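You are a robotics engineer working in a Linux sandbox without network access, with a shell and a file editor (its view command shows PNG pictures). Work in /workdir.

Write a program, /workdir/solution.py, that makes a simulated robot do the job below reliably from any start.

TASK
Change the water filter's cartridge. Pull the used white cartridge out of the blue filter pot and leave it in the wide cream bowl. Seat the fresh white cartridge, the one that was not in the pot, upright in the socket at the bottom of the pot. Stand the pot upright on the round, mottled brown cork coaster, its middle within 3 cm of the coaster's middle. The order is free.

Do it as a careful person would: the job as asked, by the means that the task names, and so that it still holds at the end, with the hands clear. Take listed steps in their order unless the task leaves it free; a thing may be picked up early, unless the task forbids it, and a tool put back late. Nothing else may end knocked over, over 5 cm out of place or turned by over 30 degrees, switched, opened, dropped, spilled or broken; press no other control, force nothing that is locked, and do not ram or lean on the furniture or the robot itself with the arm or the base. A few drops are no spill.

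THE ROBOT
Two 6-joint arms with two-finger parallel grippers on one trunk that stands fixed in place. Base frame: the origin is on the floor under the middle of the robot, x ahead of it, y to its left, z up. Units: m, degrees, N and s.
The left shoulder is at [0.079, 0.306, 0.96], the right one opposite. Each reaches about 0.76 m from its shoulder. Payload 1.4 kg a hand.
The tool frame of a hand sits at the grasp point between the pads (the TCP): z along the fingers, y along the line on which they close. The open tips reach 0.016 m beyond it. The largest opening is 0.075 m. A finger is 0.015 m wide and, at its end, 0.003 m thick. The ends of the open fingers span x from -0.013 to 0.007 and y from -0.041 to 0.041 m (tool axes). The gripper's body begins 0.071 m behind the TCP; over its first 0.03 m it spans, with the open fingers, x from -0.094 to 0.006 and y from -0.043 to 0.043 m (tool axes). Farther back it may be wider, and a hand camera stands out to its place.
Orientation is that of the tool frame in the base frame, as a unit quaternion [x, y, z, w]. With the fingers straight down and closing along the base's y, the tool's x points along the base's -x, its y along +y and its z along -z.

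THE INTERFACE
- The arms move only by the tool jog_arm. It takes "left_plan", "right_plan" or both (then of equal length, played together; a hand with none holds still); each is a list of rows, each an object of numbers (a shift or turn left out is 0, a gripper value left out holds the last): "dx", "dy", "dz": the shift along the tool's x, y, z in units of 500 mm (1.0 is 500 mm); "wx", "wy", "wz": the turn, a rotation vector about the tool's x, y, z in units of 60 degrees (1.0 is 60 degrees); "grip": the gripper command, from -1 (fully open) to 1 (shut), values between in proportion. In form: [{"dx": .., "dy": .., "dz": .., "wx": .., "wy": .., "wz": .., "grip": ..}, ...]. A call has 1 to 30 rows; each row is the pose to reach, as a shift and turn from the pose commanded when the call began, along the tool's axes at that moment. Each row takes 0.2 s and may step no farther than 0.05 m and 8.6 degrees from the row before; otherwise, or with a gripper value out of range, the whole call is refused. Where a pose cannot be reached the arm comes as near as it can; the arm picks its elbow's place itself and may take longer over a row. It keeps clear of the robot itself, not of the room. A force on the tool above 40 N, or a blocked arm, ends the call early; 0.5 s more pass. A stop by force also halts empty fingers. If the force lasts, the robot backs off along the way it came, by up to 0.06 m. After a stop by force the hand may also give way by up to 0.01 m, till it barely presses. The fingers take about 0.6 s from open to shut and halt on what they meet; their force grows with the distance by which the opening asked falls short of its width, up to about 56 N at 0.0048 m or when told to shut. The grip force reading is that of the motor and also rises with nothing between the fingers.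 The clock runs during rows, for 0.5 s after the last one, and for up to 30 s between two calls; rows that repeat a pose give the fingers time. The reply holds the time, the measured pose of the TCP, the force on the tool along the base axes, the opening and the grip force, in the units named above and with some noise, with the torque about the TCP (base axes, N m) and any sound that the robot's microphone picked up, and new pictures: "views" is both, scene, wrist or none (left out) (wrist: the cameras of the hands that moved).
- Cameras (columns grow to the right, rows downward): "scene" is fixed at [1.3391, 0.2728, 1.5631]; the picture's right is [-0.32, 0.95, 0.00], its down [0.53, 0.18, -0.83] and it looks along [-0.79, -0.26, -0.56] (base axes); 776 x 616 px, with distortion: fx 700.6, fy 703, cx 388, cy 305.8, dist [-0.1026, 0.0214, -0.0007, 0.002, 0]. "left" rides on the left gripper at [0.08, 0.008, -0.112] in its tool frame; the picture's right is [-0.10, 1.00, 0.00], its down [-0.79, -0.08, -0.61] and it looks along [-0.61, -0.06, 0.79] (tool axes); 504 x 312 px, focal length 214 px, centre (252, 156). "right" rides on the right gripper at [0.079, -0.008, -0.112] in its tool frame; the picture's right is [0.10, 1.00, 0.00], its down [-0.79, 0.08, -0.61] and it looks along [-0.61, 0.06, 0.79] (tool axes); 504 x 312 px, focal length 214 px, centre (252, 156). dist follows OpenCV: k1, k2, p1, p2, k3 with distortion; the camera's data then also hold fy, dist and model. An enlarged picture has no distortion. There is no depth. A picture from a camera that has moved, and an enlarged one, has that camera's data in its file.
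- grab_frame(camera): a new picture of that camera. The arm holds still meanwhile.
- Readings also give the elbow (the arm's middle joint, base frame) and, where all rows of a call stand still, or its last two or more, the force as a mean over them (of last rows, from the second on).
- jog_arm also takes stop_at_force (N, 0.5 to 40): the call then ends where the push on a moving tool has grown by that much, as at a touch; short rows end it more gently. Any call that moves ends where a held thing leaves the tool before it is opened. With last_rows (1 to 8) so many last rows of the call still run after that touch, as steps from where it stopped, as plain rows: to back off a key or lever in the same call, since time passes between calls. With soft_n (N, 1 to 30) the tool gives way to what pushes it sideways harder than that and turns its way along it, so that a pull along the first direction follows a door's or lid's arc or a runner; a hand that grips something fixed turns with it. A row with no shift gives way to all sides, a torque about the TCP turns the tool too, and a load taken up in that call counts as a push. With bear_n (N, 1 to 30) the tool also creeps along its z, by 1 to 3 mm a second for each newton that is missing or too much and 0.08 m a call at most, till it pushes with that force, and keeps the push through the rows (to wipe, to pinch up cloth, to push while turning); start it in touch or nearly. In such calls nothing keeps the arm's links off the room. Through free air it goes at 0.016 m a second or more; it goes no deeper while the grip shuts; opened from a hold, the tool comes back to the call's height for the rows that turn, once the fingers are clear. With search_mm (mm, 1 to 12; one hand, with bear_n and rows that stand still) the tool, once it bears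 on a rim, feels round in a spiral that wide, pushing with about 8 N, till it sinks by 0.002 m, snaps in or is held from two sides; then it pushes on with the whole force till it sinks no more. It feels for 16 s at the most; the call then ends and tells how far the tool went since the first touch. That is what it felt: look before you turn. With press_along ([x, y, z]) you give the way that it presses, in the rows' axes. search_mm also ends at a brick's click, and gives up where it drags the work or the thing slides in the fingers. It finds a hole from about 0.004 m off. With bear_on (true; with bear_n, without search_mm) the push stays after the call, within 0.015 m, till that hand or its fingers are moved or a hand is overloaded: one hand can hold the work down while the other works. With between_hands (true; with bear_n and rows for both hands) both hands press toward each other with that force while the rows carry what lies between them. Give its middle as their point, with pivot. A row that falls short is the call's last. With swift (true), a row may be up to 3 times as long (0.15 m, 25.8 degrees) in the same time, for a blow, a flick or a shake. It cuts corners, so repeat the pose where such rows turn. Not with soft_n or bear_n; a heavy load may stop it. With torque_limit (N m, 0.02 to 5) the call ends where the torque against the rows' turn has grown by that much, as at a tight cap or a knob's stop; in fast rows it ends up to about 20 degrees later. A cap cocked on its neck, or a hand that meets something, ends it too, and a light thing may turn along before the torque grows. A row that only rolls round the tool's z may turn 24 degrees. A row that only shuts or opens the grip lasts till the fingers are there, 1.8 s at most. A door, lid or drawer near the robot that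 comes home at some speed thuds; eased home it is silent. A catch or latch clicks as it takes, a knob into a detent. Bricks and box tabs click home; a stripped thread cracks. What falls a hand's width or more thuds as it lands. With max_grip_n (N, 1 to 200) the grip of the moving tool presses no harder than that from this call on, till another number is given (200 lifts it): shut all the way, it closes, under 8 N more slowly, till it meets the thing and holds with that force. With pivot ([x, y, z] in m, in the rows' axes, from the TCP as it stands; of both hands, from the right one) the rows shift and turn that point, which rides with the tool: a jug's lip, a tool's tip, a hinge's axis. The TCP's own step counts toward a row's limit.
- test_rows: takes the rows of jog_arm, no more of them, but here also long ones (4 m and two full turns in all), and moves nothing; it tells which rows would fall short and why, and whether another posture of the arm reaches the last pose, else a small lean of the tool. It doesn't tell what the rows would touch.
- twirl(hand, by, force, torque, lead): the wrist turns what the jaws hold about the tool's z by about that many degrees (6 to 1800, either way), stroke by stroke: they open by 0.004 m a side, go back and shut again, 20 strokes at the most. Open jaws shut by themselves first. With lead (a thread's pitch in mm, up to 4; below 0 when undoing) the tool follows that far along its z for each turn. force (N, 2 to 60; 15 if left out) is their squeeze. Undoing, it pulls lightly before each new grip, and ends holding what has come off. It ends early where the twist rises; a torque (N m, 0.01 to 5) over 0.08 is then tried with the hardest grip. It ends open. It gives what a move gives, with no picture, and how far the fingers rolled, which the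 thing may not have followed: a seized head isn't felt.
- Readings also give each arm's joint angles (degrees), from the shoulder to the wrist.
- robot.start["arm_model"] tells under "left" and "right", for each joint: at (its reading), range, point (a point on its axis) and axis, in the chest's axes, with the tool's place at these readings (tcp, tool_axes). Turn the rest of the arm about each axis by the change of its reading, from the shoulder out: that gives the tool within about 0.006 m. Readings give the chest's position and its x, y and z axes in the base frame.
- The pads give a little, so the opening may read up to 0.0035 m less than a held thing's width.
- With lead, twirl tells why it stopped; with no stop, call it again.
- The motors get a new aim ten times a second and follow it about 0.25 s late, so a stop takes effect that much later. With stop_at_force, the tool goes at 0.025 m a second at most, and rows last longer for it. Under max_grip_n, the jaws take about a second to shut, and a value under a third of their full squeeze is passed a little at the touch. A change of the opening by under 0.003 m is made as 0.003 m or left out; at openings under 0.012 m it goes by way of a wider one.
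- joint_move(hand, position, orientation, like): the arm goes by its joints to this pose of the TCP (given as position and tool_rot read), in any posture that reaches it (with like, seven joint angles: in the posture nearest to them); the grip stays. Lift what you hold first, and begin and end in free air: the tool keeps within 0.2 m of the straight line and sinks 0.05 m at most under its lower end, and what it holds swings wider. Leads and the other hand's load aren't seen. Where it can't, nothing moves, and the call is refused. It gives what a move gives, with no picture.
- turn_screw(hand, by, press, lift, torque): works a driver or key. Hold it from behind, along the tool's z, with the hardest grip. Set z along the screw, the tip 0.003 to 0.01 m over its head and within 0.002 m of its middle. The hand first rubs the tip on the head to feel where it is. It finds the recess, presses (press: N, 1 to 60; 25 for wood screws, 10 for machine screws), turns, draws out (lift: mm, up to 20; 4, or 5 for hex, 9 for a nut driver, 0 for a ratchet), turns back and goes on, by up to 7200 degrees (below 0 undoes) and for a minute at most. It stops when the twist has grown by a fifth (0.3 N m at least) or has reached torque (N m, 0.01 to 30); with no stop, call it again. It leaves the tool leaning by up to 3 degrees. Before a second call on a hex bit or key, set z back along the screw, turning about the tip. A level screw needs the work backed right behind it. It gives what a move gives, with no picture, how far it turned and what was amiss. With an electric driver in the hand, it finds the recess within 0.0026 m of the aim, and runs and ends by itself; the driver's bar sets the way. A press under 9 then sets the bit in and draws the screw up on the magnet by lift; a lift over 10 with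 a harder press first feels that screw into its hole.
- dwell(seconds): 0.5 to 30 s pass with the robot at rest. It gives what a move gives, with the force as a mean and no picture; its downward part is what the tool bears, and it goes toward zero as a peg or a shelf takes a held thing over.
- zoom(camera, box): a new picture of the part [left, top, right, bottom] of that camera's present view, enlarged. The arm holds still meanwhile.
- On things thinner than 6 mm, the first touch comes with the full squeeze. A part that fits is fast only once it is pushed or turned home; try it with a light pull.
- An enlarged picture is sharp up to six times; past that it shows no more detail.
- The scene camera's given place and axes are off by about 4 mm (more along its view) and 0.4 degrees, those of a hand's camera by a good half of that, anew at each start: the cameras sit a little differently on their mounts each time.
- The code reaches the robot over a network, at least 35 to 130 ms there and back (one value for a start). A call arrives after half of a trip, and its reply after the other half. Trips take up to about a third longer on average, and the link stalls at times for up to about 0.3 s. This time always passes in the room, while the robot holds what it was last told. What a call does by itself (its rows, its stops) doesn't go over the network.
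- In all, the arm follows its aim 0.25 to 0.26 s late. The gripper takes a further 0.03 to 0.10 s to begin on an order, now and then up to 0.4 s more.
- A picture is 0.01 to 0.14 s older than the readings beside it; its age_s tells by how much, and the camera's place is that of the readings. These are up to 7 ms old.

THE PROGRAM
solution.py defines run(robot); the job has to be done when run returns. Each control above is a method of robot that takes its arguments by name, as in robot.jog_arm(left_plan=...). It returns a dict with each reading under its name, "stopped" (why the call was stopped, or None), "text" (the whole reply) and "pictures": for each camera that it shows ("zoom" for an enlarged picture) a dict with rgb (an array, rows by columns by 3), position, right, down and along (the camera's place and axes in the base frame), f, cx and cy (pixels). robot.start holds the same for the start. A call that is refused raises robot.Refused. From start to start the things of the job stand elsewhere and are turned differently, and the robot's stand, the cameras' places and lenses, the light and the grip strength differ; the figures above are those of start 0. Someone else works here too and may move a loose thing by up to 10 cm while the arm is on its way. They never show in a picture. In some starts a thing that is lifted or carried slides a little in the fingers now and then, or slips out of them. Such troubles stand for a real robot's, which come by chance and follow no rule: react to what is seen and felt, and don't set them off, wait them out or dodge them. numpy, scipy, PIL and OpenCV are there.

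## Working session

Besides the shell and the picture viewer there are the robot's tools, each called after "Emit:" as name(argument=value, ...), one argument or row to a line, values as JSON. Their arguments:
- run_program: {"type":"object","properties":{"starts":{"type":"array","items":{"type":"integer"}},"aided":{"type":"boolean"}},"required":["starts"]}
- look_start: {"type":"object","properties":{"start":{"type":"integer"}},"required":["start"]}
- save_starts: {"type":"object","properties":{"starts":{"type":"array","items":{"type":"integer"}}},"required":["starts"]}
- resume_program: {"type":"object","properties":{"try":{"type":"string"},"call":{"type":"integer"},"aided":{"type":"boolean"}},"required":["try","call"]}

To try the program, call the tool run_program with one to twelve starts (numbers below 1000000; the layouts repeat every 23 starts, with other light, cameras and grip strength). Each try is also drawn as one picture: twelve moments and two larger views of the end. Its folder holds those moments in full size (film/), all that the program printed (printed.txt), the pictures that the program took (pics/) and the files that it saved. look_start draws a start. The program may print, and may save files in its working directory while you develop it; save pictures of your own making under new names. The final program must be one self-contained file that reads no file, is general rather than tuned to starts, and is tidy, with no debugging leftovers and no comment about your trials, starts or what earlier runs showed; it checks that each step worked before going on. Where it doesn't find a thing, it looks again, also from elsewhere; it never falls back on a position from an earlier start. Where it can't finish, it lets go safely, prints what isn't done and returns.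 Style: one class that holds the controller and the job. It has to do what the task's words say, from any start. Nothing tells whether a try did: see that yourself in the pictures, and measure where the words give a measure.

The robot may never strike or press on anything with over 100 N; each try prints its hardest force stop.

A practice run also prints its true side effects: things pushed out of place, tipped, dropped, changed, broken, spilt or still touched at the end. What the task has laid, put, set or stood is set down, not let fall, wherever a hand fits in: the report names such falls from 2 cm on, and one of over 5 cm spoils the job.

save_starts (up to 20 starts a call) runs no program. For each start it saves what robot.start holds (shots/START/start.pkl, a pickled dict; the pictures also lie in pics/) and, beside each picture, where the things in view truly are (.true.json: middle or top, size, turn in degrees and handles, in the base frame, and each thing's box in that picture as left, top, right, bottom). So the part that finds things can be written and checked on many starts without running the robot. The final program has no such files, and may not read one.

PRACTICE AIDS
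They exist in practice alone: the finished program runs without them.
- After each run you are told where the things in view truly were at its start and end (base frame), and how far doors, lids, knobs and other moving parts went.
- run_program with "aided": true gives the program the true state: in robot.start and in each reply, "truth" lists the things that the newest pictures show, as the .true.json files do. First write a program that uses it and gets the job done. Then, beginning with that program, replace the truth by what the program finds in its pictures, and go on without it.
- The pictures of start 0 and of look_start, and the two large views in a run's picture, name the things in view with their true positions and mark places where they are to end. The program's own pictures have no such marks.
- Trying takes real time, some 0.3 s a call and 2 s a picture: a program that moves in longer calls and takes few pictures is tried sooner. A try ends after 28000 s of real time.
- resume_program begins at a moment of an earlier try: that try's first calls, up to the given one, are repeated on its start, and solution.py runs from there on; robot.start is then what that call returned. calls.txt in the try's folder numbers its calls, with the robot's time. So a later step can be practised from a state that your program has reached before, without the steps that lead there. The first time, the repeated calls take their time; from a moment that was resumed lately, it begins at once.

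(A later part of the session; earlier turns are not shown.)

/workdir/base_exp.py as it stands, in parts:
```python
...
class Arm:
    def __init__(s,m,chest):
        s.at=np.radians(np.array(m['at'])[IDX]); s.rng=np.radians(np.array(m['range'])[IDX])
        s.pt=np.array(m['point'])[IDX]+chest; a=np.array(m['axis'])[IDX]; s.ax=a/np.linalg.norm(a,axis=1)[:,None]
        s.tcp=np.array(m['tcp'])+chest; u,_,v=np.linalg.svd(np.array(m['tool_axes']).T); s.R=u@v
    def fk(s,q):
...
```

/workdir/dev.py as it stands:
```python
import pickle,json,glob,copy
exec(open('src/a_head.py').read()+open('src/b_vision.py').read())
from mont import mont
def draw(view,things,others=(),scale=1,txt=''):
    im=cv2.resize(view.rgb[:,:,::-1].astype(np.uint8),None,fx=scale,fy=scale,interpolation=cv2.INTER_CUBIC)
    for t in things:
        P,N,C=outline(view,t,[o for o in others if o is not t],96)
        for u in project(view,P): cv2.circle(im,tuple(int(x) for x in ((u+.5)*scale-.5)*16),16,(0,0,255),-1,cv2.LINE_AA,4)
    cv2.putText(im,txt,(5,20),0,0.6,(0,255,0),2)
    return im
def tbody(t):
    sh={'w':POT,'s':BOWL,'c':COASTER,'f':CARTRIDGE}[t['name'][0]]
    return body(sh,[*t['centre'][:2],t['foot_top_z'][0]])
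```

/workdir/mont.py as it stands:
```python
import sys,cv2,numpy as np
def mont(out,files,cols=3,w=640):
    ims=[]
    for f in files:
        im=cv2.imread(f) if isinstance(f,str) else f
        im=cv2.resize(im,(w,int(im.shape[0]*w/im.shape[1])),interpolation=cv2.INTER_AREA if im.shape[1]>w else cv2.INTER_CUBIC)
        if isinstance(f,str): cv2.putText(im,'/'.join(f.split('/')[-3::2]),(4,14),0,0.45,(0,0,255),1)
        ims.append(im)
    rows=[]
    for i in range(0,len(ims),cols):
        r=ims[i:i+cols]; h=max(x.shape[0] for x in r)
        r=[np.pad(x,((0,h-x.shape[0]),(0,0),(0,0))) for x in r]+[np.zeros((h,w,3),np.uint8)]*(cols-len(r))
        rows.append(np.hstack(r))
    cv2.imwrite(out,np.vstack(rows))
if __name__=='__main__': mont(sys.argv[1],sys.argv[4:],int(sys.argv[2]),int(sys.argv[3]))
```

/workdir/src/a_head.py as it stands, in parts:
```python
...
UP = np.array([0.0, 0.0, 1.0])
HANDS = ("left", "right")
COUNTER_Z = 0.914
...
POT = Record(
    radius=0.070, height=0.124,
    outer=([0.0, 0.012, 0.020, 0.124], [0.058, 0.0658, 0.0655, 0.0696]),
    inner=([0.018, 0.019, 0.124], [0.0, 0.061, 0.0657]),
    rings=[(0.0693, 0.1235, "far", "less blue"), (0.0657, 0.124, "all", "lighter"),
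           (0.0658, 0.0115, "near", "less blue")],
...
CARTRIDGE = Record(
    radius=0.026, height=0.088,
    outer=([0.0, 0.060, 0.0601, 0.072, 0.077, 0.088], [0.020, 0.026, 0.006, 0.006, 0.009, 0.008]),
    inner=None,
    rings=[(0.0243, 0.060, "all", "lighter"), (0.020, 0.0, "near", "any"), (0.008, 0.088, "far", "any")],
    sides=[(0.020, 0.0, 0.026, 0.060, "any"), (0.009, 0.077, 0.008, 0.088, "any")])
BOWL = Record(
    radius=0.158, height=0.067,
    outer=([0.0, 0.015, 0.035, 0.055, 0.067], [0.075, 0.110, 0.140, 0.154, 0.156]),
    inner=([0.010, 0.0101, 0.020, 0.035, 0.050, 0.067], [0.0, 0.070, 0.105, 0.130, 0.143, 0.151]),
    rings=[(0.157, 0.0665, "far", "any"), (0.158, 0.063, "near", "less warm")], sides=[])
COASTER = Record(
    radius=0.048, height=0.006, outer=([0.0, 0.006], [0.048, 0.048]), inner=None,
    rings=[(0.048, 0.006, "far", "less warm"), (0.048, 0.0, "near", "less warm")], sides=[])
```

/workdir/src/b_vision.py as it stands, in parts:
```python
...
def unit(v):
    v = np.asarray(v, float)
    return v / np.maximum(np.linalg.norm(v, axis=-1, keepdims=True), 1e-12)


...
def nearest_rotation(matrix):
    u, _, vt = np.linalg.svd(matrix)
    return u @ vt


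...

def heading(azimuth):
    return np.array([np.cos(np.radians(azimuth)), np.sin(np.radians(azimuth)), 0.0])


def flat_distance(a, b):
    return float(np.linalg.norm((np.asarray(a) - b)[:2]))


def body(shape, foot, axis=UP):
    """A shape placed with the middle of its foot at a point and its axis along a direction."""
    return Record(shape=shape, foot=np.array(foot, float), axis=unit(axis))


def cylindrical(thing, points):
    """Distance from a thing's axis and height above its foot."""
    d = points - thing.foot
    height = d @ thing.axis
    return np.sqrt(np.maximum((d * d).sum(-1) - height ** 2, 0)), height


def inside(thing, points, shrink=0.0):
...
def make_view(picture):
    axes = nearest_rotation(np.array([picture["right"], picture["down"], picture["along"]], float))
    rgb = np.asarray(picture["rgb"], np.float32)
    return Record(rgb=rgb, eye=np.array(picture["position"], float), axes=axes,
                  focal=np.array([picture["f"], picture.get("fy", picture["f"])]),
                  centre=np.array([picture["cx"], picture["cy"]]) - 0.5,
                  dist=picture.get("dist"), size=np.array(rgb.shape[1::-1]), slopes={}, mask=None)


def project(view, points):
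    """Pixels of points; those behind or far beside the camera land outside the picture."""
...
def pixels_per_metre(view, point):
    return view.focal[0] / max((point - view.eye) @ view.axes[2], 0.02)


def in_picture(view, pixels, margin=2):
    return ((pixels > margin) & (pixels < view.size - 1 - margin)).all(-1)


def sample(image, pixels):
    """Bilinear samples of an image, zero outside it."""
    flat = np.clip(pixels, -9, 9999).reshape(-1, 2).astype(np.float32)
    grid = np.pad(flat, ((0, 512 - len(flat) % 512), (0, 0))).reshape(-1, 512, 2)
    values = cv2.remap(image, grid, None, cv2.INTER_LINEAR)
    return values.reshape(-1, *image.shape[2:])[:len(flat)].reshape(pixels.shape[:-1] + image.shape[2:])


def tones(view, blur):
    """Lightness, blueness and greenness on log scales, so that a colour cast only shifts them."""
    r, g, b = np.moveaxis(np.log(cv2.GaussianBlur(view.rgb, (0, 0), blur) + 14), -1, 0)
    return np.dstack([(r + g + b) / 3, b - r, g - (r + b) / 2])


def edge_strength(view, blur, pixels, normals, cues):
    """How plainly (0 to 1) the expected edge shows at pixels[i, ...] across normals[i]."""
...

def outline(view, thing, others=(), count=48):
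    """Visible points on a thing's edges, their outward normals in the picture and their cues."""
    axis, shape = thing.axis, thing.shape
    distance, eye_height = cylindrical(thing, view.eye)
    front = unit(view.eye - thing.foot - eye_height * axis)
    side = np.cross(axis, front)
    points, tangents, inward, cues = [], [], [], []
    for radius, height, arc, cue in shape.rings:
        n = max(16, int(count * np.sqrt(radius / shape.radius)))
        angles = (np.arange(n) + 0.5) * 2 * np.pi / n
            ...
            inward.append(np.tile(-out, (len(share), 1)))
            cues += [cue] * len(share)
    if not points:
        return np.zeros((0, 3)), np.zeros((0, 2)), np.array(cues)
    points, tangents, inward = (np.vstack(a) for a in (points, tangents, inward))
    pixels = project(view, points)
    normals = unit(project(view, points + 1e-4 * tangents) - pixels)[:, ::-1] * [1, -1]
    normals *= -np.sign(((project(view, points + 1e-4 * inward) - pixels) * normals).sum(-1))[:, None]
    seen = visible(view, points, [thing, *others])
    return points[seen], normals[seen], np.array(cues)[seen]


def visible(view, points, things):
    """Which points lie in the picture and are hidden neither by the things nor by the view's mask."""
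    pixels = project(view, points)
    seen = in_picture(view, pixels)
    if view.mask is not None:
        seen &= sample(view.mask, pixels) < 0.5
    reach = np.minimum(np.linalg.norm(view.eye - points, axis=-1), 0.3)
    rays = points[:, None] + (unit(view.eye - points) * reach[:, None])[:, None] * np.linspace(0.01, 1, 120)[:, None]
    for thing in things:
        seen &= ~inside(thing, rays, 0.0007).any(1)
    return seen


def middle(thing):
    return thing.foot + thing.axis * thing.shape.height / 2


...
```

View /workdir/tmp/a.png

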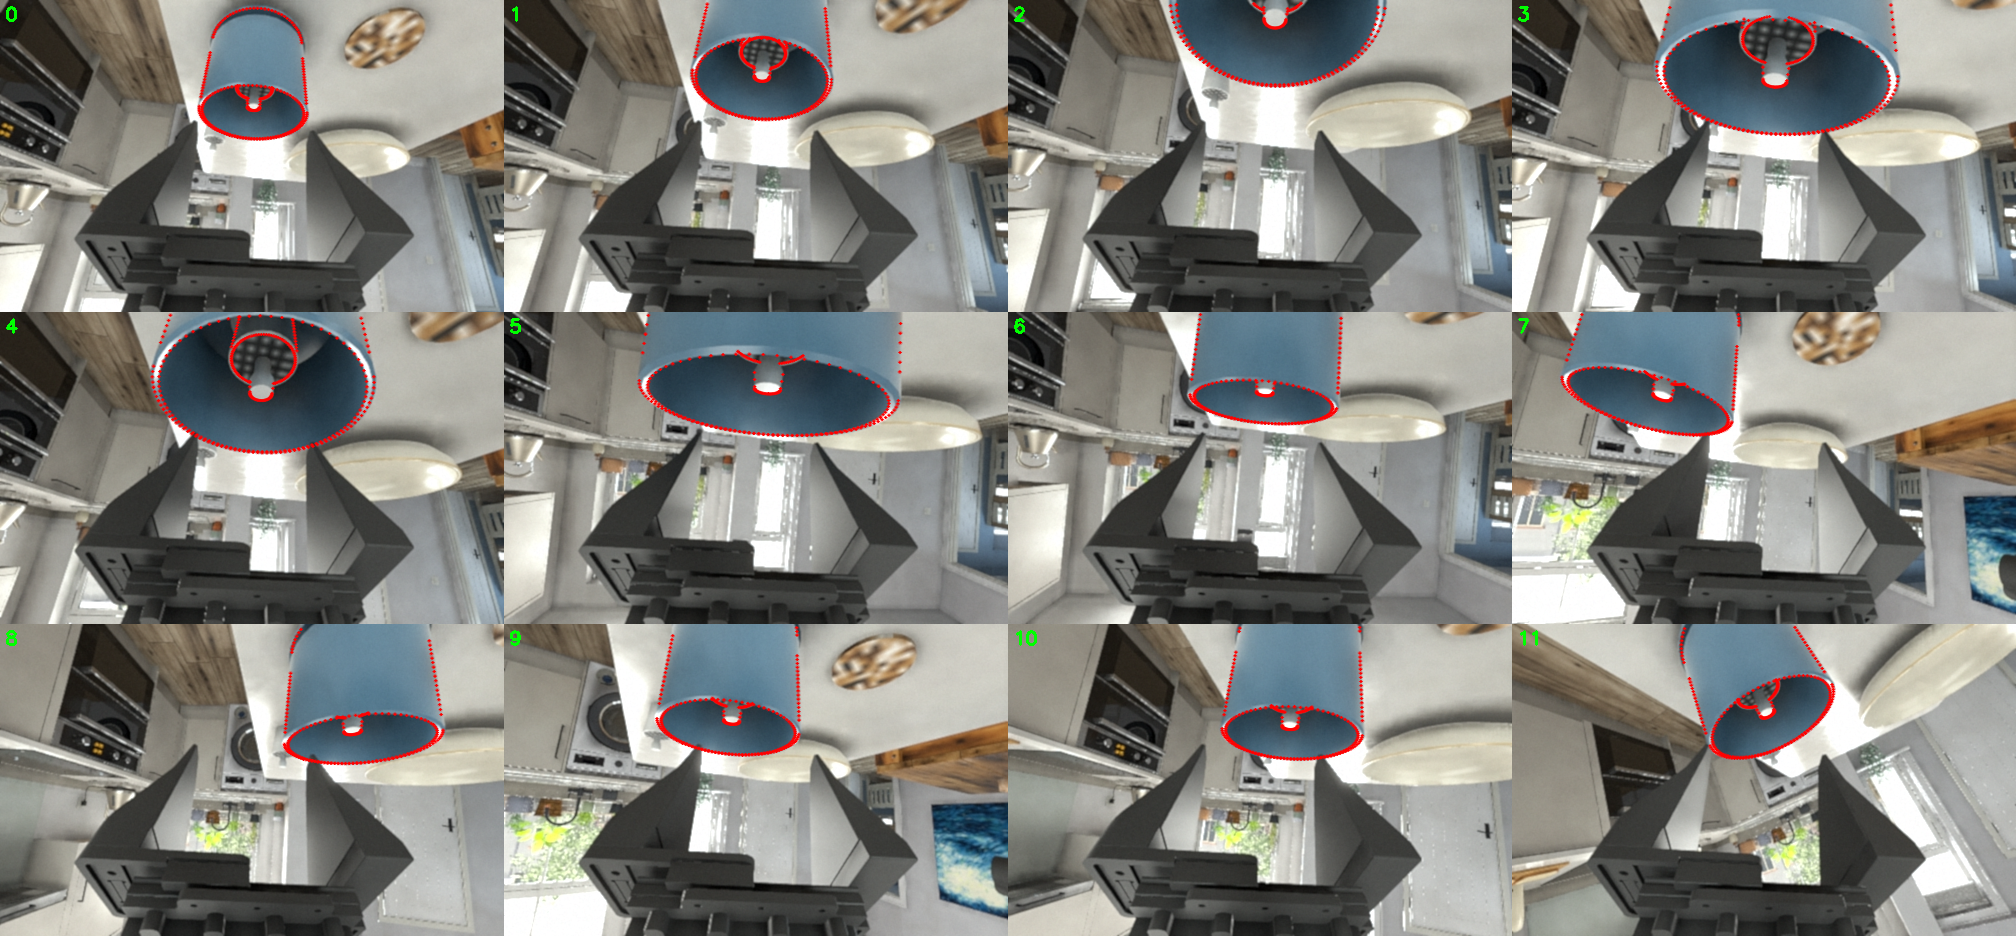

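```bash
cd /workdir; cat > src/c_arm.py <<'EOF'


# ---------------------------------------------------------------- arms

def make_arm(model, chest, camera, tool_position, tool_axes):
    """Link lengths, joint limits and the camera's housing of one arm.

    Its joint angles are: azimuth, rise of the upper arm, bend of the elbow, bend of the wrist,
    sideways swing of the hand and roll.
    """
    base, shoulder, _, elbow, wrist, swing, roll = np.array(model["point"]) + chest
    axes = nearest_rotation(np.array(model["tool_axes"]).T)
    tcp = np.array(model["tcp"]) + chest
    hinge = roll + axes[:, 2] * ((swing - roll) @ axes[:, 2])
    corners = np.array(list(itertools.product((-0.011, 0.011), (-0.011, 0.011), (-0.024, -0.002))))
    arm = Record(base=np.r_[base[:2], shoulder[2]], offset=flat_distance(shoulder, base),
                 upper=np.linalg.norm(elbow - shoulder), fore=np.linalg.norm(wrist - elbow),
                 link=np.linalg.norm(hinge - wrist), hinge=axes.T @ (hinge - tcp),
                 camera=(camera.eye + corners @ camera.axes - tool_position) @ tool_axes)
    joints, _ = solve_joints(arm, tcp, axes)
    travel = np.radians(np.delete(np.array(model["range"]) - np.array(model["at"])[:, None], 2, axis=0))
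    out = heading(np.degrees(joints[0]))
    senses = np.sign([model["axis"][0][2], -1, 1, 1, np.dot(model["axis"][5], out), model["axis"][6] @ axes[:, 2]])
    arm.limits = np.sort(joints[:, None] + senses[:, None] * travel, axis=1)
    return arm


def solve_joints(arm, position, axes):
    """Joint angles for tool poses, and how much farther the arm could stretch."""
    hinge = position + axes @ arm.hinge - arm.base
    azimuth = np.arctan2(hinge[..., 1], hinge[..., 0])
    out = heading(np.degrees(azimuth))
    x, z = axes[..., 0], axes[..., 2]
    pitch = np.arctan2(z[..., 2], (z * out).sum(-1))
    swing = np.arcsin(np.clip((z * np.cross(UP, out)).sum(-1), -1, 1))
    far = (hinge * out).sum(-1) - arm.offset - arm.link * np.cos(pitch)
    high = hinge[..., 2] - arm.link * np.sin(pitch)
    stretch = np.hypot(far, high)
    bend = np.arccos(np.clip((stretch ** 2 - arm.upper ** 2 - arm.fore ** 2) / (2 * arm.upper * arm.fore), -1, 1))
    rise = np.arctan2(high, far) + np.arctan2(arm.fore * np.sin(bend), arm.upper + arm.fore * np.cos(bend))
    level_x = np.sin(pitch)[..., None] * out - np.cos(pitch)[..., None] * UP
    roll = np.arctan2((x * np.cross(z, level_x)).sum(-1), (x * level_x).sum(-1))
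    return np.stack([azimuth, rise, bend, rise - bend - pitch, swing, roll], -1), arm.upper + arm.fore - stretch


def solve_pose(arm, joints):
    """The tool's position and axes for joint angles, and the shoulder, elbow, wrist and hinge."""
    azimuth, rise, bend, wrist, swing, roll = (joints[..., k, None] for k in range(6))
    out = heading(np.degrees(azimuth[..., 0]))
    pitch = rise - bend - wrist
    points = [arm.base + arm.offset * out]
    for length, angle in ((arm.upper, rise), (arm.fore, rise - bend), (arm.link, pitch)):
        points.append(points[-1] + length * (np.cos(angle) * out + np.sin(angle) * UP))
    z = np.cos(swing) * (np.cos(pitch) * out + np.sin(pitch) * UP) + np.sin(swing) * np.cross(UP, out)
    level_x = np.sin(pitch) * out - np.cos(pitch) * UP
    x = np.cos(roll) * level_x + np.sin(roll) * np.cross(z, level_x)
    axes = np.stack([x, np.cross(z, x), z], -1)
    return points[-1] - axes @ arm.hinge, axes, np.stack(points, -2)


def azimuth_of(arm, point):
    d = np.asarray(point) - arm.base
    return np.degrees(np.arctan2(d[..., 1], d[..., 0]))


def tool_axes(azimuth, tilt, roll=0.0):
    """Tool axes with the fingers tilted from straight down toward an azimuth, then rolled."""
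    angles = np.stack(np.broadcast_arrays(azimuth, 180.0 - np.asarray(tilt), roll), -1)
    return Rotation.from_euler("ZYZ", angles, degrees=True).as_matrix()


def hand_balls(arm, opening):
    """Balls (x, y, z, radius in the tool frame) that cover the hand; the first four are the fingers' ends."""
    half = opening / 2
    balls = [(x, sign * (half + y), z, radius) for x, y, z, radius in
             ((-0.002, 0.002, 0.008, 0.008), (-0.006, 0.005, -0.010, 0.011), (-0.009, 0.009, -0.030, 0.014),
              (-0.010, 0.014, -0.055, 0.016), (-0.040, 0.012, -0.055, 0.016)) for sign in (-1, 1)]
    balls += [(x, y, -0.087, 0.019) for x in (-0.013, -0.045, -0.078) for y in (-0.028, 0.0, 0.028)]
    balls += [(arm.hinge[0], 0.0, z, 0.033) for z in (-0.12, -0.15)]
    housing = arm.camera.mean(0)
    balls += [(*(housing + share * (np.array([-0.02, 0.0, -0.135]) - housing)), 0.007) for share in (0.25, 0.5, 0.75)]
    return np.array(balls + [(*corner, 0.001) for corner in arm.camera])


def arm_balls(arm, position, axes, opening):
    """Centres and radii of balls that cover the hand and the links at tool poses."""
    balls = hand_balls(arm, opening)
    chain = solve_pose(arm, solve_joints(arm, position, axes)[0])[2]
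    links = [chain[..., k, :] * (1 - share) + chain[..., k + 1, :] * share
             for k, n in enumerate((6, 7, 2)) for share in np.arange(1, n + 1) / n]
    centres = np.concatenate([position[..., None, :] + balls[:, :3] @ np.swapaxes(axes, -1, -2),
                              np.stack(links, -2)], -2)
    return centres, np.r_[balls[:, 3], np.full(len(links), 0.038)]


def gap(thing, points, hollow=False):
    """Distance of points from a thing, below zero inside it. A pot counts as filled unless hollow."""
    radius, height = cylindrical(thing, points)
    shape = thing.shape
    if shape is BOWL:
        depth = height - np.interp(radius, shape.inner[1][1:], shape.inner[0][1:])
        near_rim = np.hypot(radius - 0.154, height - 0.063) - 0.005
        return np.where(radius < 0.154, np.minimum(0.8 * depth, near_rim),
                        np.where(height < 0.063, radius - shape.radius, near_rim))
    beside, above = radius - shape.radius, np.abs(height - shape.height / 2) - shape.height / 2
    if hollow:
        beside = np.maximum(beside, np.interp(height, *shape.inner) - radius)
    return np.where(np.maximum(beside, above) > 0, np.hypot(np.maximum(beside, 0), np.maximum(above, 0)),
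                    np.maximum(beside, above))


def surface_points(thing):
    """Points round a thing at each height of its profile."""
    first = unit(np.cross(thing.axis, [0.3, 0.9, 0.1]))
    angles = np.linspace(0, 2 * np.pi, 12, endpoint=False)
    ring = np.outer(np.cos(angles), first) + np.outer(np.sin(angles), np.cross(thing.axis, first))
    return np.vstack([thing.foot + height * thing.axis + radius * ring for height, radius in zip(*thing.shape.outer)])


def paint_mask(view, centres=(), radii=(), things=()):
    """Mark the parts of a view that balls and things hide."""
    mask = np.zeros(view.rgb.shape[:2], np.float32) if view.mask is None else view.mask
    for centre, radius in zip(centres, radii):
        if (centre - view.eye) @ view.axes[2] > 0.05:
            pixel = np.clip(project(view, centre), -9999, 9999)
            cv2.circle(mask, tuple(int(c) for c in pixel), int(radius * pixels_per_metre(view, centre)) + 1, 1.0, -1)
    for thing in things:
        corners = np.clip(project(view, surface_points(thing)), -9999, 9999).astype(np.int32)
        cv2.fillConvexPoly(mask, cv2.convexHull(corners), 1.0)
    view.mask = mask
EOF
cat > src/d_search.py <<'EOF'


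# ---------------------------------------------------------------- searching a whole picture

def circle(radius, height, count=12):
    return radius * heading(np.arange(count) * 360 / count) + height * UP


def counter_tone(view, things):
    """The counter's lightness, blueness and greenness, taken from round things that stand on it."""
    points = np.vstack([thing.foot * [1, 1, 0] + circle(thing.shape.radius + 0.04, COUNTER_Z, 60) for thing in things])
    points = points[visible(view, points, things)]
    return np.median(sample(tones(view, 2.0), project(view, points)), axis=0) if len(points) else None


def colour_score(view, image, shape, feet, axis):
    """How well (0 to 1) the colours at each foot suit the shape; image holds tones less the counter's."""
    def seen(offsets):
        pixels = project(view, feet + offsets[:, None])
        weight = in_picture(view, pixels) * (1 - sample(view.mask, pixels))
        return sample(image, pixels), weight / (weight.sum(0) + 0.5)

    def mean(offsets):
        values, weight = seen(offsets)
        return (values * weight[..., None]).sum(0).T

    values, weight = seen(circle(shape.radius + 0.016 + 0.03 * (axis[2] < 0.9), 0.0, 16) * [1, 1, 0])
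    bare = (weight * (np.abs(values[..., 1]) < 0.13) * (np.abs(values[..., 0]) < 0.55)).sum(0)
    on_counter = np.clip(bare / 0.6, 0, 1)
    if shape is COASTER:
        _, blue, _ = mean(np.vstack([circle(0.035, 0.006), circle(0.018, 0.006, 6)]))
        return on_counter * np.clip(-blue / 0.3, 0, 1)
    light, blue, _ = mean(np.outer([0.02, 0.03, 0.04], axis))
    white = np.clip(2 - np.abs(blue) / 0.15, 0, 1) * np.clip((light + 0.9) / 0.4, 0, 1)
    if axis[2] < 0.9:
        return on_counter * white
    mesh, blue, _ = mean(circle(0.016, 0.06))
    return on_counter * white * np.clip(-mesh / 0.3, 0, 1) * np.clip(2 - np.abs(blue) / 0.2, 0, 1)


def search(view, shape, tone=None, axis=UP, height=COUNTER_Z, area=((0.2, 1.1), (-0.8, 0.7)), keep=3):
    """The likeliest places of a shape within an area of the counter, as (score, thing), best first."""
    ticks = np.arange(-12, 13) * 0.004
    offsets = np.stack(np.meshgrid(ticks, ticks, [0.0]), -1).reshape(-1, 3)
    image = None if tone is None else tones(view, 1.0) - tone
    feet, scores = [], []
    for x, y in itertools.product(*(np.arange(low + 0.05, high + 0.049, 0.1) for low, high in area)):
        thing = body(shape, [x, y, height], axis)
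        if not in_picture(view, project(view, middle(thing)), -0.1 * pixels_per_metre(view, middle(thing))):
            continue
        points, normals, cues = outline(view, thing, count=32, whole=True)
        pixels = project(view, points[:, None] + offsets)
        open_view = in_picture(view, pixels) * (1 - sample(view.mask, pixels))
        score = (edge_strength(view, 1.5, pixels, normals, cues) * open_view).sum(0)
        score /= 0.7 * open_view.sum(0) + 0.3 * len(points)
        if image is not None:
            score *= colour_score(view, image, shape, thing.foot + offsets, axis)
        feet.append(thing.foot + offsets)
        scores.append(score)
    found = []
    if feet:
        feet, scores = np.vstack(feet), np.concatenate(scores)
        for _ in range(keep):
            k = np.argmax(scores)
            found.append((float(scores[k]), body(shape, feet[k], axis)))
            scores[np.linalg.norm(feet - feet[k], axis=1) < 0.04] = 0
    return found
EOF
python3 - <<'EOF'
s=open('src/b_vision.py').read()
s=s.replace('''def heading(azimuth):
    return np.array([np.cos(np.radians(azimuth)), np.sin(np.radians(azimuth)), 0.0])''','''def heading(azimuth):
    angle = np.radians(azimuth)
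    return np.stack([np.cos(angle), np.sin(angle), 0 * angle], -1)''')
s=s.replace('''def outline(view, thing, others=(), count=48):
    """Visible points on a thing's edges, their outward normals in the picture and their cues."""''','''def outline(view, thing, others=(), count=48, whole=False):
    """Points on a thing's edges, their outward normals in the picture and their cues.

    Those that cannot be seen are left out; with whole, only those that the thing itself hides.
    """''')
s=s.replace('''    seen = visible(view, points, [thing, *others])
''','''    seen = in_sight(view.eye, points, [thing]) if whole else visible(view, points, [thing, *others])
''')
a=s.index('def visible('); b=s.index('def middle(')
s=s[:a]+'''def in_sight(eye, points, things):
    """Which points the things do not hide from an eye."""
    reach = np.minimum(np.linalg.norm(eye - points, axis=-1), 0.3)
    rays = points[:, None] + (unit(eye - points) * reach[:, None])[:, None] * np.linspace(0.01, 1, 120)[:, None]
    seen = np.ones(len(points), bool)
    for thing in things:
        seen &= ~inside(thing, rays, 0.0007).any(1)
    return seen


def visible(view, points, things):
    """Which points lie in the picture and are hidden neither by the things nor by the view's mask."""
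    pixels = project(view, points)
    return in_picture(view, pixels) & (sample(view.mask, pixels) < 0.5) & in_sight(view.eye, points, things)


'''+s[b:]
s=s.replace("slopes={}, mask=None)","slopes={},\n                  mask=np.zeros(rgb.shape[:2], np.float32))")
open('src/b_vision.py','w').write(s)
s=open('src/c_arm.py').read()
s=s.replace("    mask = np.zeros(view.rgb.shape[:2], np.float32) if view.mask is None else view.mask\n","    mask = view.mask\n").replace("    view.mask = mask\n","")
open('src/c_arm.py','w').write(s)
s=open('dev.py').read()
s=s.replace("exec(open('src/a_head.py').read()+open('src/b_vision.py').read())","for _f in sorted(glob.glob('src/*.py')): exec(compile(open(_f).read(),_f,'exec'))")
s+='''
def truth(i):
    T={}
    for t in json.load(open(f'shots/{i}/pics/000_scene.true.json'))['things']:
        if 'centre' not in t or t['name'][0] not in 'wscf': continue
        n={'w':'pot','s':'bowl','c':'coaster','f':'fresh'}[t['name'][0]]
        T['used' if n=='fresh' and t['centre'][2]>0.97 else n]=tbody(t)
    return T
def start(i): return pickle.load(open(f'shots/{i}/start.pkl','rb'))
'''
open('dev.py','w').write(s)
EOF
cat > t4.py <<'EOF'
from dev import *
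import sys,time
ims=[]
for i in range(int(sys.argv[1]),int(sys.argv[2])):
    s=start(i); T=truth(i); v=make_view(s['pictures']['scene']); t0=time.time()
    for h in HANDS:
        p=np.array(s[h+'_position']); R=Rotation.from_quat(s[h+'_tool_rot']).as_matrix()
        arm=make_arm(s['arm_model'][h],np.array(s['chest position']),make_view(s['pictures'][h]),p,R)
        q,_=solve_joints(arm,p,R); pp,RR,ch=solve_pose(arm,q)
        if i==0: print(np.degrees(arm.limits).round(1).tolist(),np.degrees(q).round(1),pp-p,np.abs(RR-R).max(),ch[1],s[h+'_elbow'],arm.hinge,arm.link)
        paint_mask(v,*arm_balls(arm,p,R,0.075))
    o=f'{i:2d}'; F={}
    for n,sh in (('pot',POT),('bowl',BOWL),('coaster',COASTER),('fresh',CARTRIDGE)):
        tone=counter_tone(v,[F['pot'],F['bowl']]) if n in('coaster','fresh') else None
        r=search(v,sh,tone); F[n]=r[0][1]
        if n=='pot': paint_mask(v,things=[F[n]])
        e=flat_distance(F[n].foot,T[n].foot)*1e3 if n in T else -1
        o+=f' | {n[:4]} {r[0][0]:.2f} {r[1][0]:.2f} {e:3.0f}'+('!!!' if e>22 or e<0 else '')
    print(o,'%.1fs'%(time.time()-t0),flush=True)
    if i in (10,17,19): 
        v.rgb[v.mask>0]*=0.6; v.mask*=0; ims.append(draw(v,F.values()))
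if ims: mont('tmp/a.png',ims,3,660)
EOF
(python3 t4.py 0 40 > tmp/o1 & python3 t4.py 40 80 > tmp/o2; wait); cat tmp/o1 tmp/o2
```

```text
[[-173.0, 148.0], [-28.0, 178.0], [-11.8, 161.2], [-74.2, 101.8], [-88.0, 88.0], [-118.0, 118.0]] [17.  64.2 80.2 73.6 -0.2 16.9] [-5.55111512e-17  0.00000000e+00  1.11022302e-16] 2.220446049250313e-16 [0.18903453 0.339556   1.19772991] [0.1888, 0.3392, 1.198] [-4.39809824e-02 -2.67623423e-05 -1.66283262e-01] 0.07403019887459068
[[-148.0, 173.0], [-28.0, 178.0], [-11.7, 161.3], [-74.2, 101.8], [-88.0, 88.0], [-118.0, 118.0]] [-16.7  64.1  80.6  73.2  -0.3 -17.1] [0.00000000e+00 5.55111512e-17 0.00000000e+00] 1.1102230246251565e-16 [ 0.18980944 -0.33876945  1.19747271] [0.19, -0.3389, 1.1971] [-4.40309451e-02  4.80845015e-05 -1.66244428e-01] 0.07402024517010489
 0 | pot 0.57 0.20   6 | bowl 0.52 0.26   9 | coas 0.66 0.12   7 | fres 0.56 0.32   5 2.7s
 1 | pot 0.72 0.25   6 | bowl 0.50 0.32  11 | coas 0.61 0.16  11 | fres 0.48 0.30  10 2.2s
 2 | pot 0.72 0.37   4 | bowl 0.63 0.35   6 | coas 0.41 0.24   9 | fres 0.55 0.28   9 2.2s
 3 | pot 0.68 0.29  12 | bowl 0.49 0.29  11 | coas 0.63 0.19   9 | fres 0.44 0.30   8 2.4s
 4 | pot 0.73 0.27   6 | bowl 0.54 0.32   9 | coas 0.60 0.22   6 | fres 0.66 0.23   6 2.2s
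 5 | pot 0.59 0.18   6 | bowl 0.43 0.31   3 | coas 0.57 0.13   5 | fres 0.54 0.32   7 2.9s
 6 | pot 0.72 0.22   4 | bowl 0.54 0.27   6 | coas 0.63 0.08   6 | fres 0.59 0.24   5 3.1s
 7 | pot 0.63 0.26   8 | bowl 0.62 0.33   6 | coas 0.58 0.17   2 | fres 0.63 0.26   4 2.7s
 8 | pot 0.73 0.28   6 | bowl 0.55 0.36   9 | coas 0.65 0.18   7 | fres 0.56 0.29   9 2.4s
 9 | pot 0.64 0.20  11 | bowl 0.54 0.32   8 | coas 0.61 0.07  12 | fres 0.50 0.36   9 3.0s
10 | pot 0.68 0.26   8 | bowl 0.49 0.31   9 | coas 0.36 0.17  10 | fres 0.54 0.29   9 3.3s
11 | pot 0.73 0.19   9 | bowl 0.44 0.32   4 | coas 0.62 0.19   8 | fres 0.53 0.30  10 2.9s
12 | pot 0.59 0.23  12 | bowl 0.48 0.31   7 | coas 0.63 0.13   8 | fres 0.55 0.29   4 2.8s
13 | pot 0.74 0.21   4 | bowl 0.46 0.31   5 | coas 0.62 0.11   3 | fres 0.56 0.30   5 2.9s
14 | pot 0.64 0.27   2 | bowl 0.61 0.30   5 | coas 0.57 0.11   0 | fres 0.47 0.27   2 2.6s
15 | pot 0.69 0.28   6 | bowl 0.53 0.29   5 | coas 0.65 0.17   8 | fres 0.49 0.28   3 2.3s
16 | pot 0.73 0.30   2 | bowl 0.57 0.36   4 | coas 0.60 0.11   3 | fres 0.51 0.35   1 2.8s
17 | pot 0.72 0.25   4 | bowl 0.42 0.39 808!!! | coas 0.22 0.10   7 | fres 0.47 0.36   8 3.1s
18 | pot 0.71 0.27   7 | bowl 0.56 0.28   4 | coas 0.48 0.15   7 | fres 0.53 0.25   6 2.1s
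19 | pot 0.69 0.26   2 | bowl 0.48 0.30   1 | coas 0.58 0.21   4 | fres 0.45 0.31   2 3.0s
20 | pot 0.71 0.30  11 | bowl 0.47 0.28   6 | coas 0.65 0.17  12 | fres 0.55 0.26   9 2.5s
21 | pot 0.75 0.22  10 | bowl 0.51 0.27   5 | coas 0.63 0.10  10 | fres 0.63 0.30   9 2.9s
22 | pot 0.73 0.30   3 | bowl 0.52 0.34   4 | coas 0.52 0.20   4 | fres 0.54 0.29   2 2.4s
23 | pot 0.72 0.26   8 | bowl 0.45 0.36   8 | coas 0.65 0.08   8 | fres 0.43 0.33  14 3.0s
24 | pot 0.62 0.19   4 | bowl 0.49 0.33   4 | coas 0.66 0.16   4 | fres 0.47 0.32   6 2.6s
25 | pot 0.70 0.28   4 | bowl 0.60 0.30   7 | coas 0.40 0.19   5 | fres 0.60 0.30   4 2.2s
26 | pot 0.71 0.31  16 | bowl 0.54 0.31  19 | coas 0.63 0.15  19 | fres 0.60 0.26  15 2.3s
27 | pot 0.68 0.26   4 | bowl 0.46 0.36   3 | coas 0.58 0.19   1 | fres 0.44 0.30   4 2.1s
28 | pot 0.68 0.27   4 | bowl 0.61 0.32   5 | coas 0.59 0.24   7 | fres 0.61 0.37   6 2.3s
29 | pot 0.74 0.20   6 | bowl 0.49 0.30   6 | coas 0.64 0.10   9 | fres 0.56 0.34   7 2.9s
30 | pot 0.64 0.21   5 | bowl 0.46 0.28   1 | coas 0.64 0.08   5 | fres 0.53 0.30   2 3.1s
31 | pot 0.57 0.18   7 | bowl 0.51 0.28   5 | coas 0.67 0.12   8 | fres 0.61 0.33   2 2.8s
32 | pot 0.70 0.21   6 | bowl 0.50 0.34   4 | coas 0.64 0.11   5 | fres 0.45 0.36   4 2.7s
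33 | pot 0.70 0.28   1 | bowl 0.50 0.29   3 | coas 0.61 0.13   2 | fres 0.43 0.32   5 3.1s
34 | pot 0.67 0.23   8 | bowl 0.62 0.33  14 | coas 0.58 0.14  10 | fres 0.48 0.28   5 2.3s
35 | pot 0.73 0.29   3 | bowl 0.52 0.31   2 | coas 0.62 0.10   3 | fres 0.47 0.29   5 2.7s
36 | pot 0.72 0.28   2 | bowl 0.61 0.31   6 | coas 0.61 0.19   6 | fres 0.46 0.30   4 2.7s
37 | pot 0.70 0.27   8 | bowl 0.60 0.28   7 | coas 0.60 0.19   6 | fres 0.48 0.25   6 2.6s
38 | pot 0.71 0.29   8 | bowl 0.58 0.36   9 | coas 0.50 0.23   9 | fres 0.50 0.29   6 2.6s
39 | pot 0.61 0.21   4 | bowl 0.50 0.29   6 | coas 0.62 0.14   3 | fres 0.57 0.30   6 2.8s
40 | pot 0.71 0.32   8 | bowl 0.54 0.33  16 | coas 0.59 0.24  10 | fres 0.48 0.30   9 2.2s
41 | pot 0.69 0.21  12 | bowl 0.48 0.27  14 | coas 0.63 0.15  15 | fres 0.56 0.31  11 2.2s
42 | pot 0.74 0.28  11 | bowl 0.50 0.31   8 | coas 0.50 0.18  10 | fres 0.58 0.27   9 2.8s
43 | pot 0.71 0.31   3 | bowl 0.43 0.34   6 | coas 0.62 0.16   8 | fres 0.54 0.25   4 2.4s
44 | pot 0.56 0.19   3 | bowl 0.53 0.31   4 | coas 0.62 0.15   4 | fres 0.59 0.30   4 2.6s
45 | pot 0.73 0.23   8 | bowl 0.51 0.35   8 | coas 0.63 0.12  10 | fres 0.55 0.33  10 2.9s
46 | pot 0.73 0.21  18 | bowl 0.43 0.26  11 | coas 0.64 0.09  20 | fres 0.55 0.30  15 3.0s
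47 | pot 0.65 0.21   7 | bowl 0.52 0.28   6 | coas 0.65 0.09   6 | fres 0.64 0.30   6 2.9s
48 | pot 0.71 0.27   3 | bowl 0.59 0.29   3 | coas 0.43 0.27   4 | fres 0.41 0.26   4 2.6s
49 | pot 0.71 0.27  16 | bowl 0.54 0.32  20 | coas 0.64 0.18  17 | fres 0.54 0.27  14 2.4s
50 | pot 0.72 0.21   7 | bowl 0.41 0.30   5 | coas 0.59 0.09   4 | fres 0.55 0.34   4 3.0s
51 | pot 0.74 0.31   6 | bowl 0.66 0.32   9 | coas 0.60 0.20   8 | fres 0.57 0.27   7 2.2s
52 | pot 0.71 0.29   1 | bowl 0.62 0.37   3 | coas 0.66 0.15   0 | fres 0.53 0.27   1 2.3s
53 | pot 0.73 0.29   9 | bowl 0.54 0.28  11 | coas 0.44 0.19   9 | fres 0.54 0.30   7 2.7s
54 | pot 0.74 0.30   5 | bowl 0.52 0.33  10 | coas 0.65 0.20   5 | fres 0.50 0.27   6 2.5s
55 | pot 0.59 0.19   7 | bowl 0.49 0.29   5 | coas 0.67 0.16   6 | fres 0.53 0.31  10 2.9s
56 | pot 0.70 0.29   3 | bowl 0.45 0.27   6 | coas 0.50 0.18   7 | fres 0.60 0.28   6 3.2s
57 | pot 0.68 0.30   5 | bowl 0.56 0.28   6 | coas 0.58 0.11   2 | fres 0.53 0.26   7 2.5s
58 | pot 0.58 0.20   6 | bowl 0.46 0.33   2 | coas 0.64 0.14   3 | fres 0.59 0.35   3 2.7s
59 | pot 0.72 0.23   6 | bowl 0.39 0.33   4 | coas 0.61 0.16   6 | fres 0.48 0.38   8 2.9s
60 | pot 0.64 0.28   4 | bowl 0.62 0.37   6 | coas 0.59 0.12   6 | fres 0.47 0.27   8 2.5s
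61 | pot 0.71 0.30   9 | bowl 0.50 0.31  10 | coas 0.60 0.15   9 | fres 0.50 0.38   6 3.1s
62 | pot 0.71 0.31  12 | bowl 0.54 0.29  12 | coas 0.62 0.19  15 | fres 0.60 0.36   9 2.9s
63 | pot 0.57 0.23  18 | bowl 0.49 0.29  12 | coas 0.61 0.09  19 | fres 0.50 0.31  14 3.1s
64 | pot 0.72 0.32  13 | bowl 0.61 0.29  16 | coas 0.47 0.21  16 | fres 0.52 0.27  14 2.4s
65 | pot 0.71 0.33   7 | bowl 0.38 0.36  10 | coas 0.58 0.14   8 | fres 0.42 0.36   9 3.2s
66 | pot 0.63 0.27   5 | bowl 0.46 0.35   6 | coas 0.62 0.15   6 | fres 0.43 0.35   6 2.9s
67 | pot 0.74 0.21  18 | bowl 0.45 0.32  12 | coas 0.59 0.11  17 | fres 0.54 0.42  24!!! 3.0s
68 | pot 0.73 0.22  10 | bowl 0.46 0.35   6 | coas 0.62 0.08   8 | fres 0.50 0.32  10 2.8s
69 | pot 0.72 0.22   6 | bowl 0.47 0.31   5 | coas 0.62 0.10  10 | fres 0.43 0.35  10 2.7s
70 | pot 0.73 0.29   5 | bowl 0.55 0.33   8 | coas 0.65 0.23   4 | fres 0.50 0.36   3 2.7s
71 | pot 0.70 0.27   9 | bowl 0.61 0.36  11 | coas 0.23 0.20  16 | fres 0.58 0.28   8 2.6s
72 | pot 0.71 0.31  11 | bowl 0.51 0.36  11 | coas 0.65 0.15  11 | fres 0.45 0.31  14 2.9s
73 | pot 0.69 0.21   1 | bowl 0.48 0.29   4 | coas 0.59 0.15   4 | fres 0.43 0.26   0 2.1s
74 | pot 0.65 0.20  12 | bowl 0.51 0.26   7 | coas 0.61 0.18  14 | fres 0.66 0.32   7 2.3s
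75 | pot 0.71 0.29   5 | bowl 0.53 0.32   6 | coas 0.59 0.25   8 | fres 0.47 0.29   5 2.4s
76 | pot 0.70 0.28  14 | bowl 0.57 0.29  17 | coas 0.47 0.15  13 | fres 0.64 0.30  11 2.7s
77 | pot 0.63 0.20   9 | bowl 0.58 0.30   8 | coas 0.65 0.15   8 | fres 0.61 0.30   8 2.8s
78 | pot 0.72 0.28   7 | bowl 0.54 0.27   3 | coas 0.47 0.21   8 | fres 0.44 0.27  10 2.5s
79 | pot 0.74 0.29   4 | bowl 0.46 0.33   5 | coas 0.38 0.17   2 | fres 0.57 0.28   5 3.1s
```

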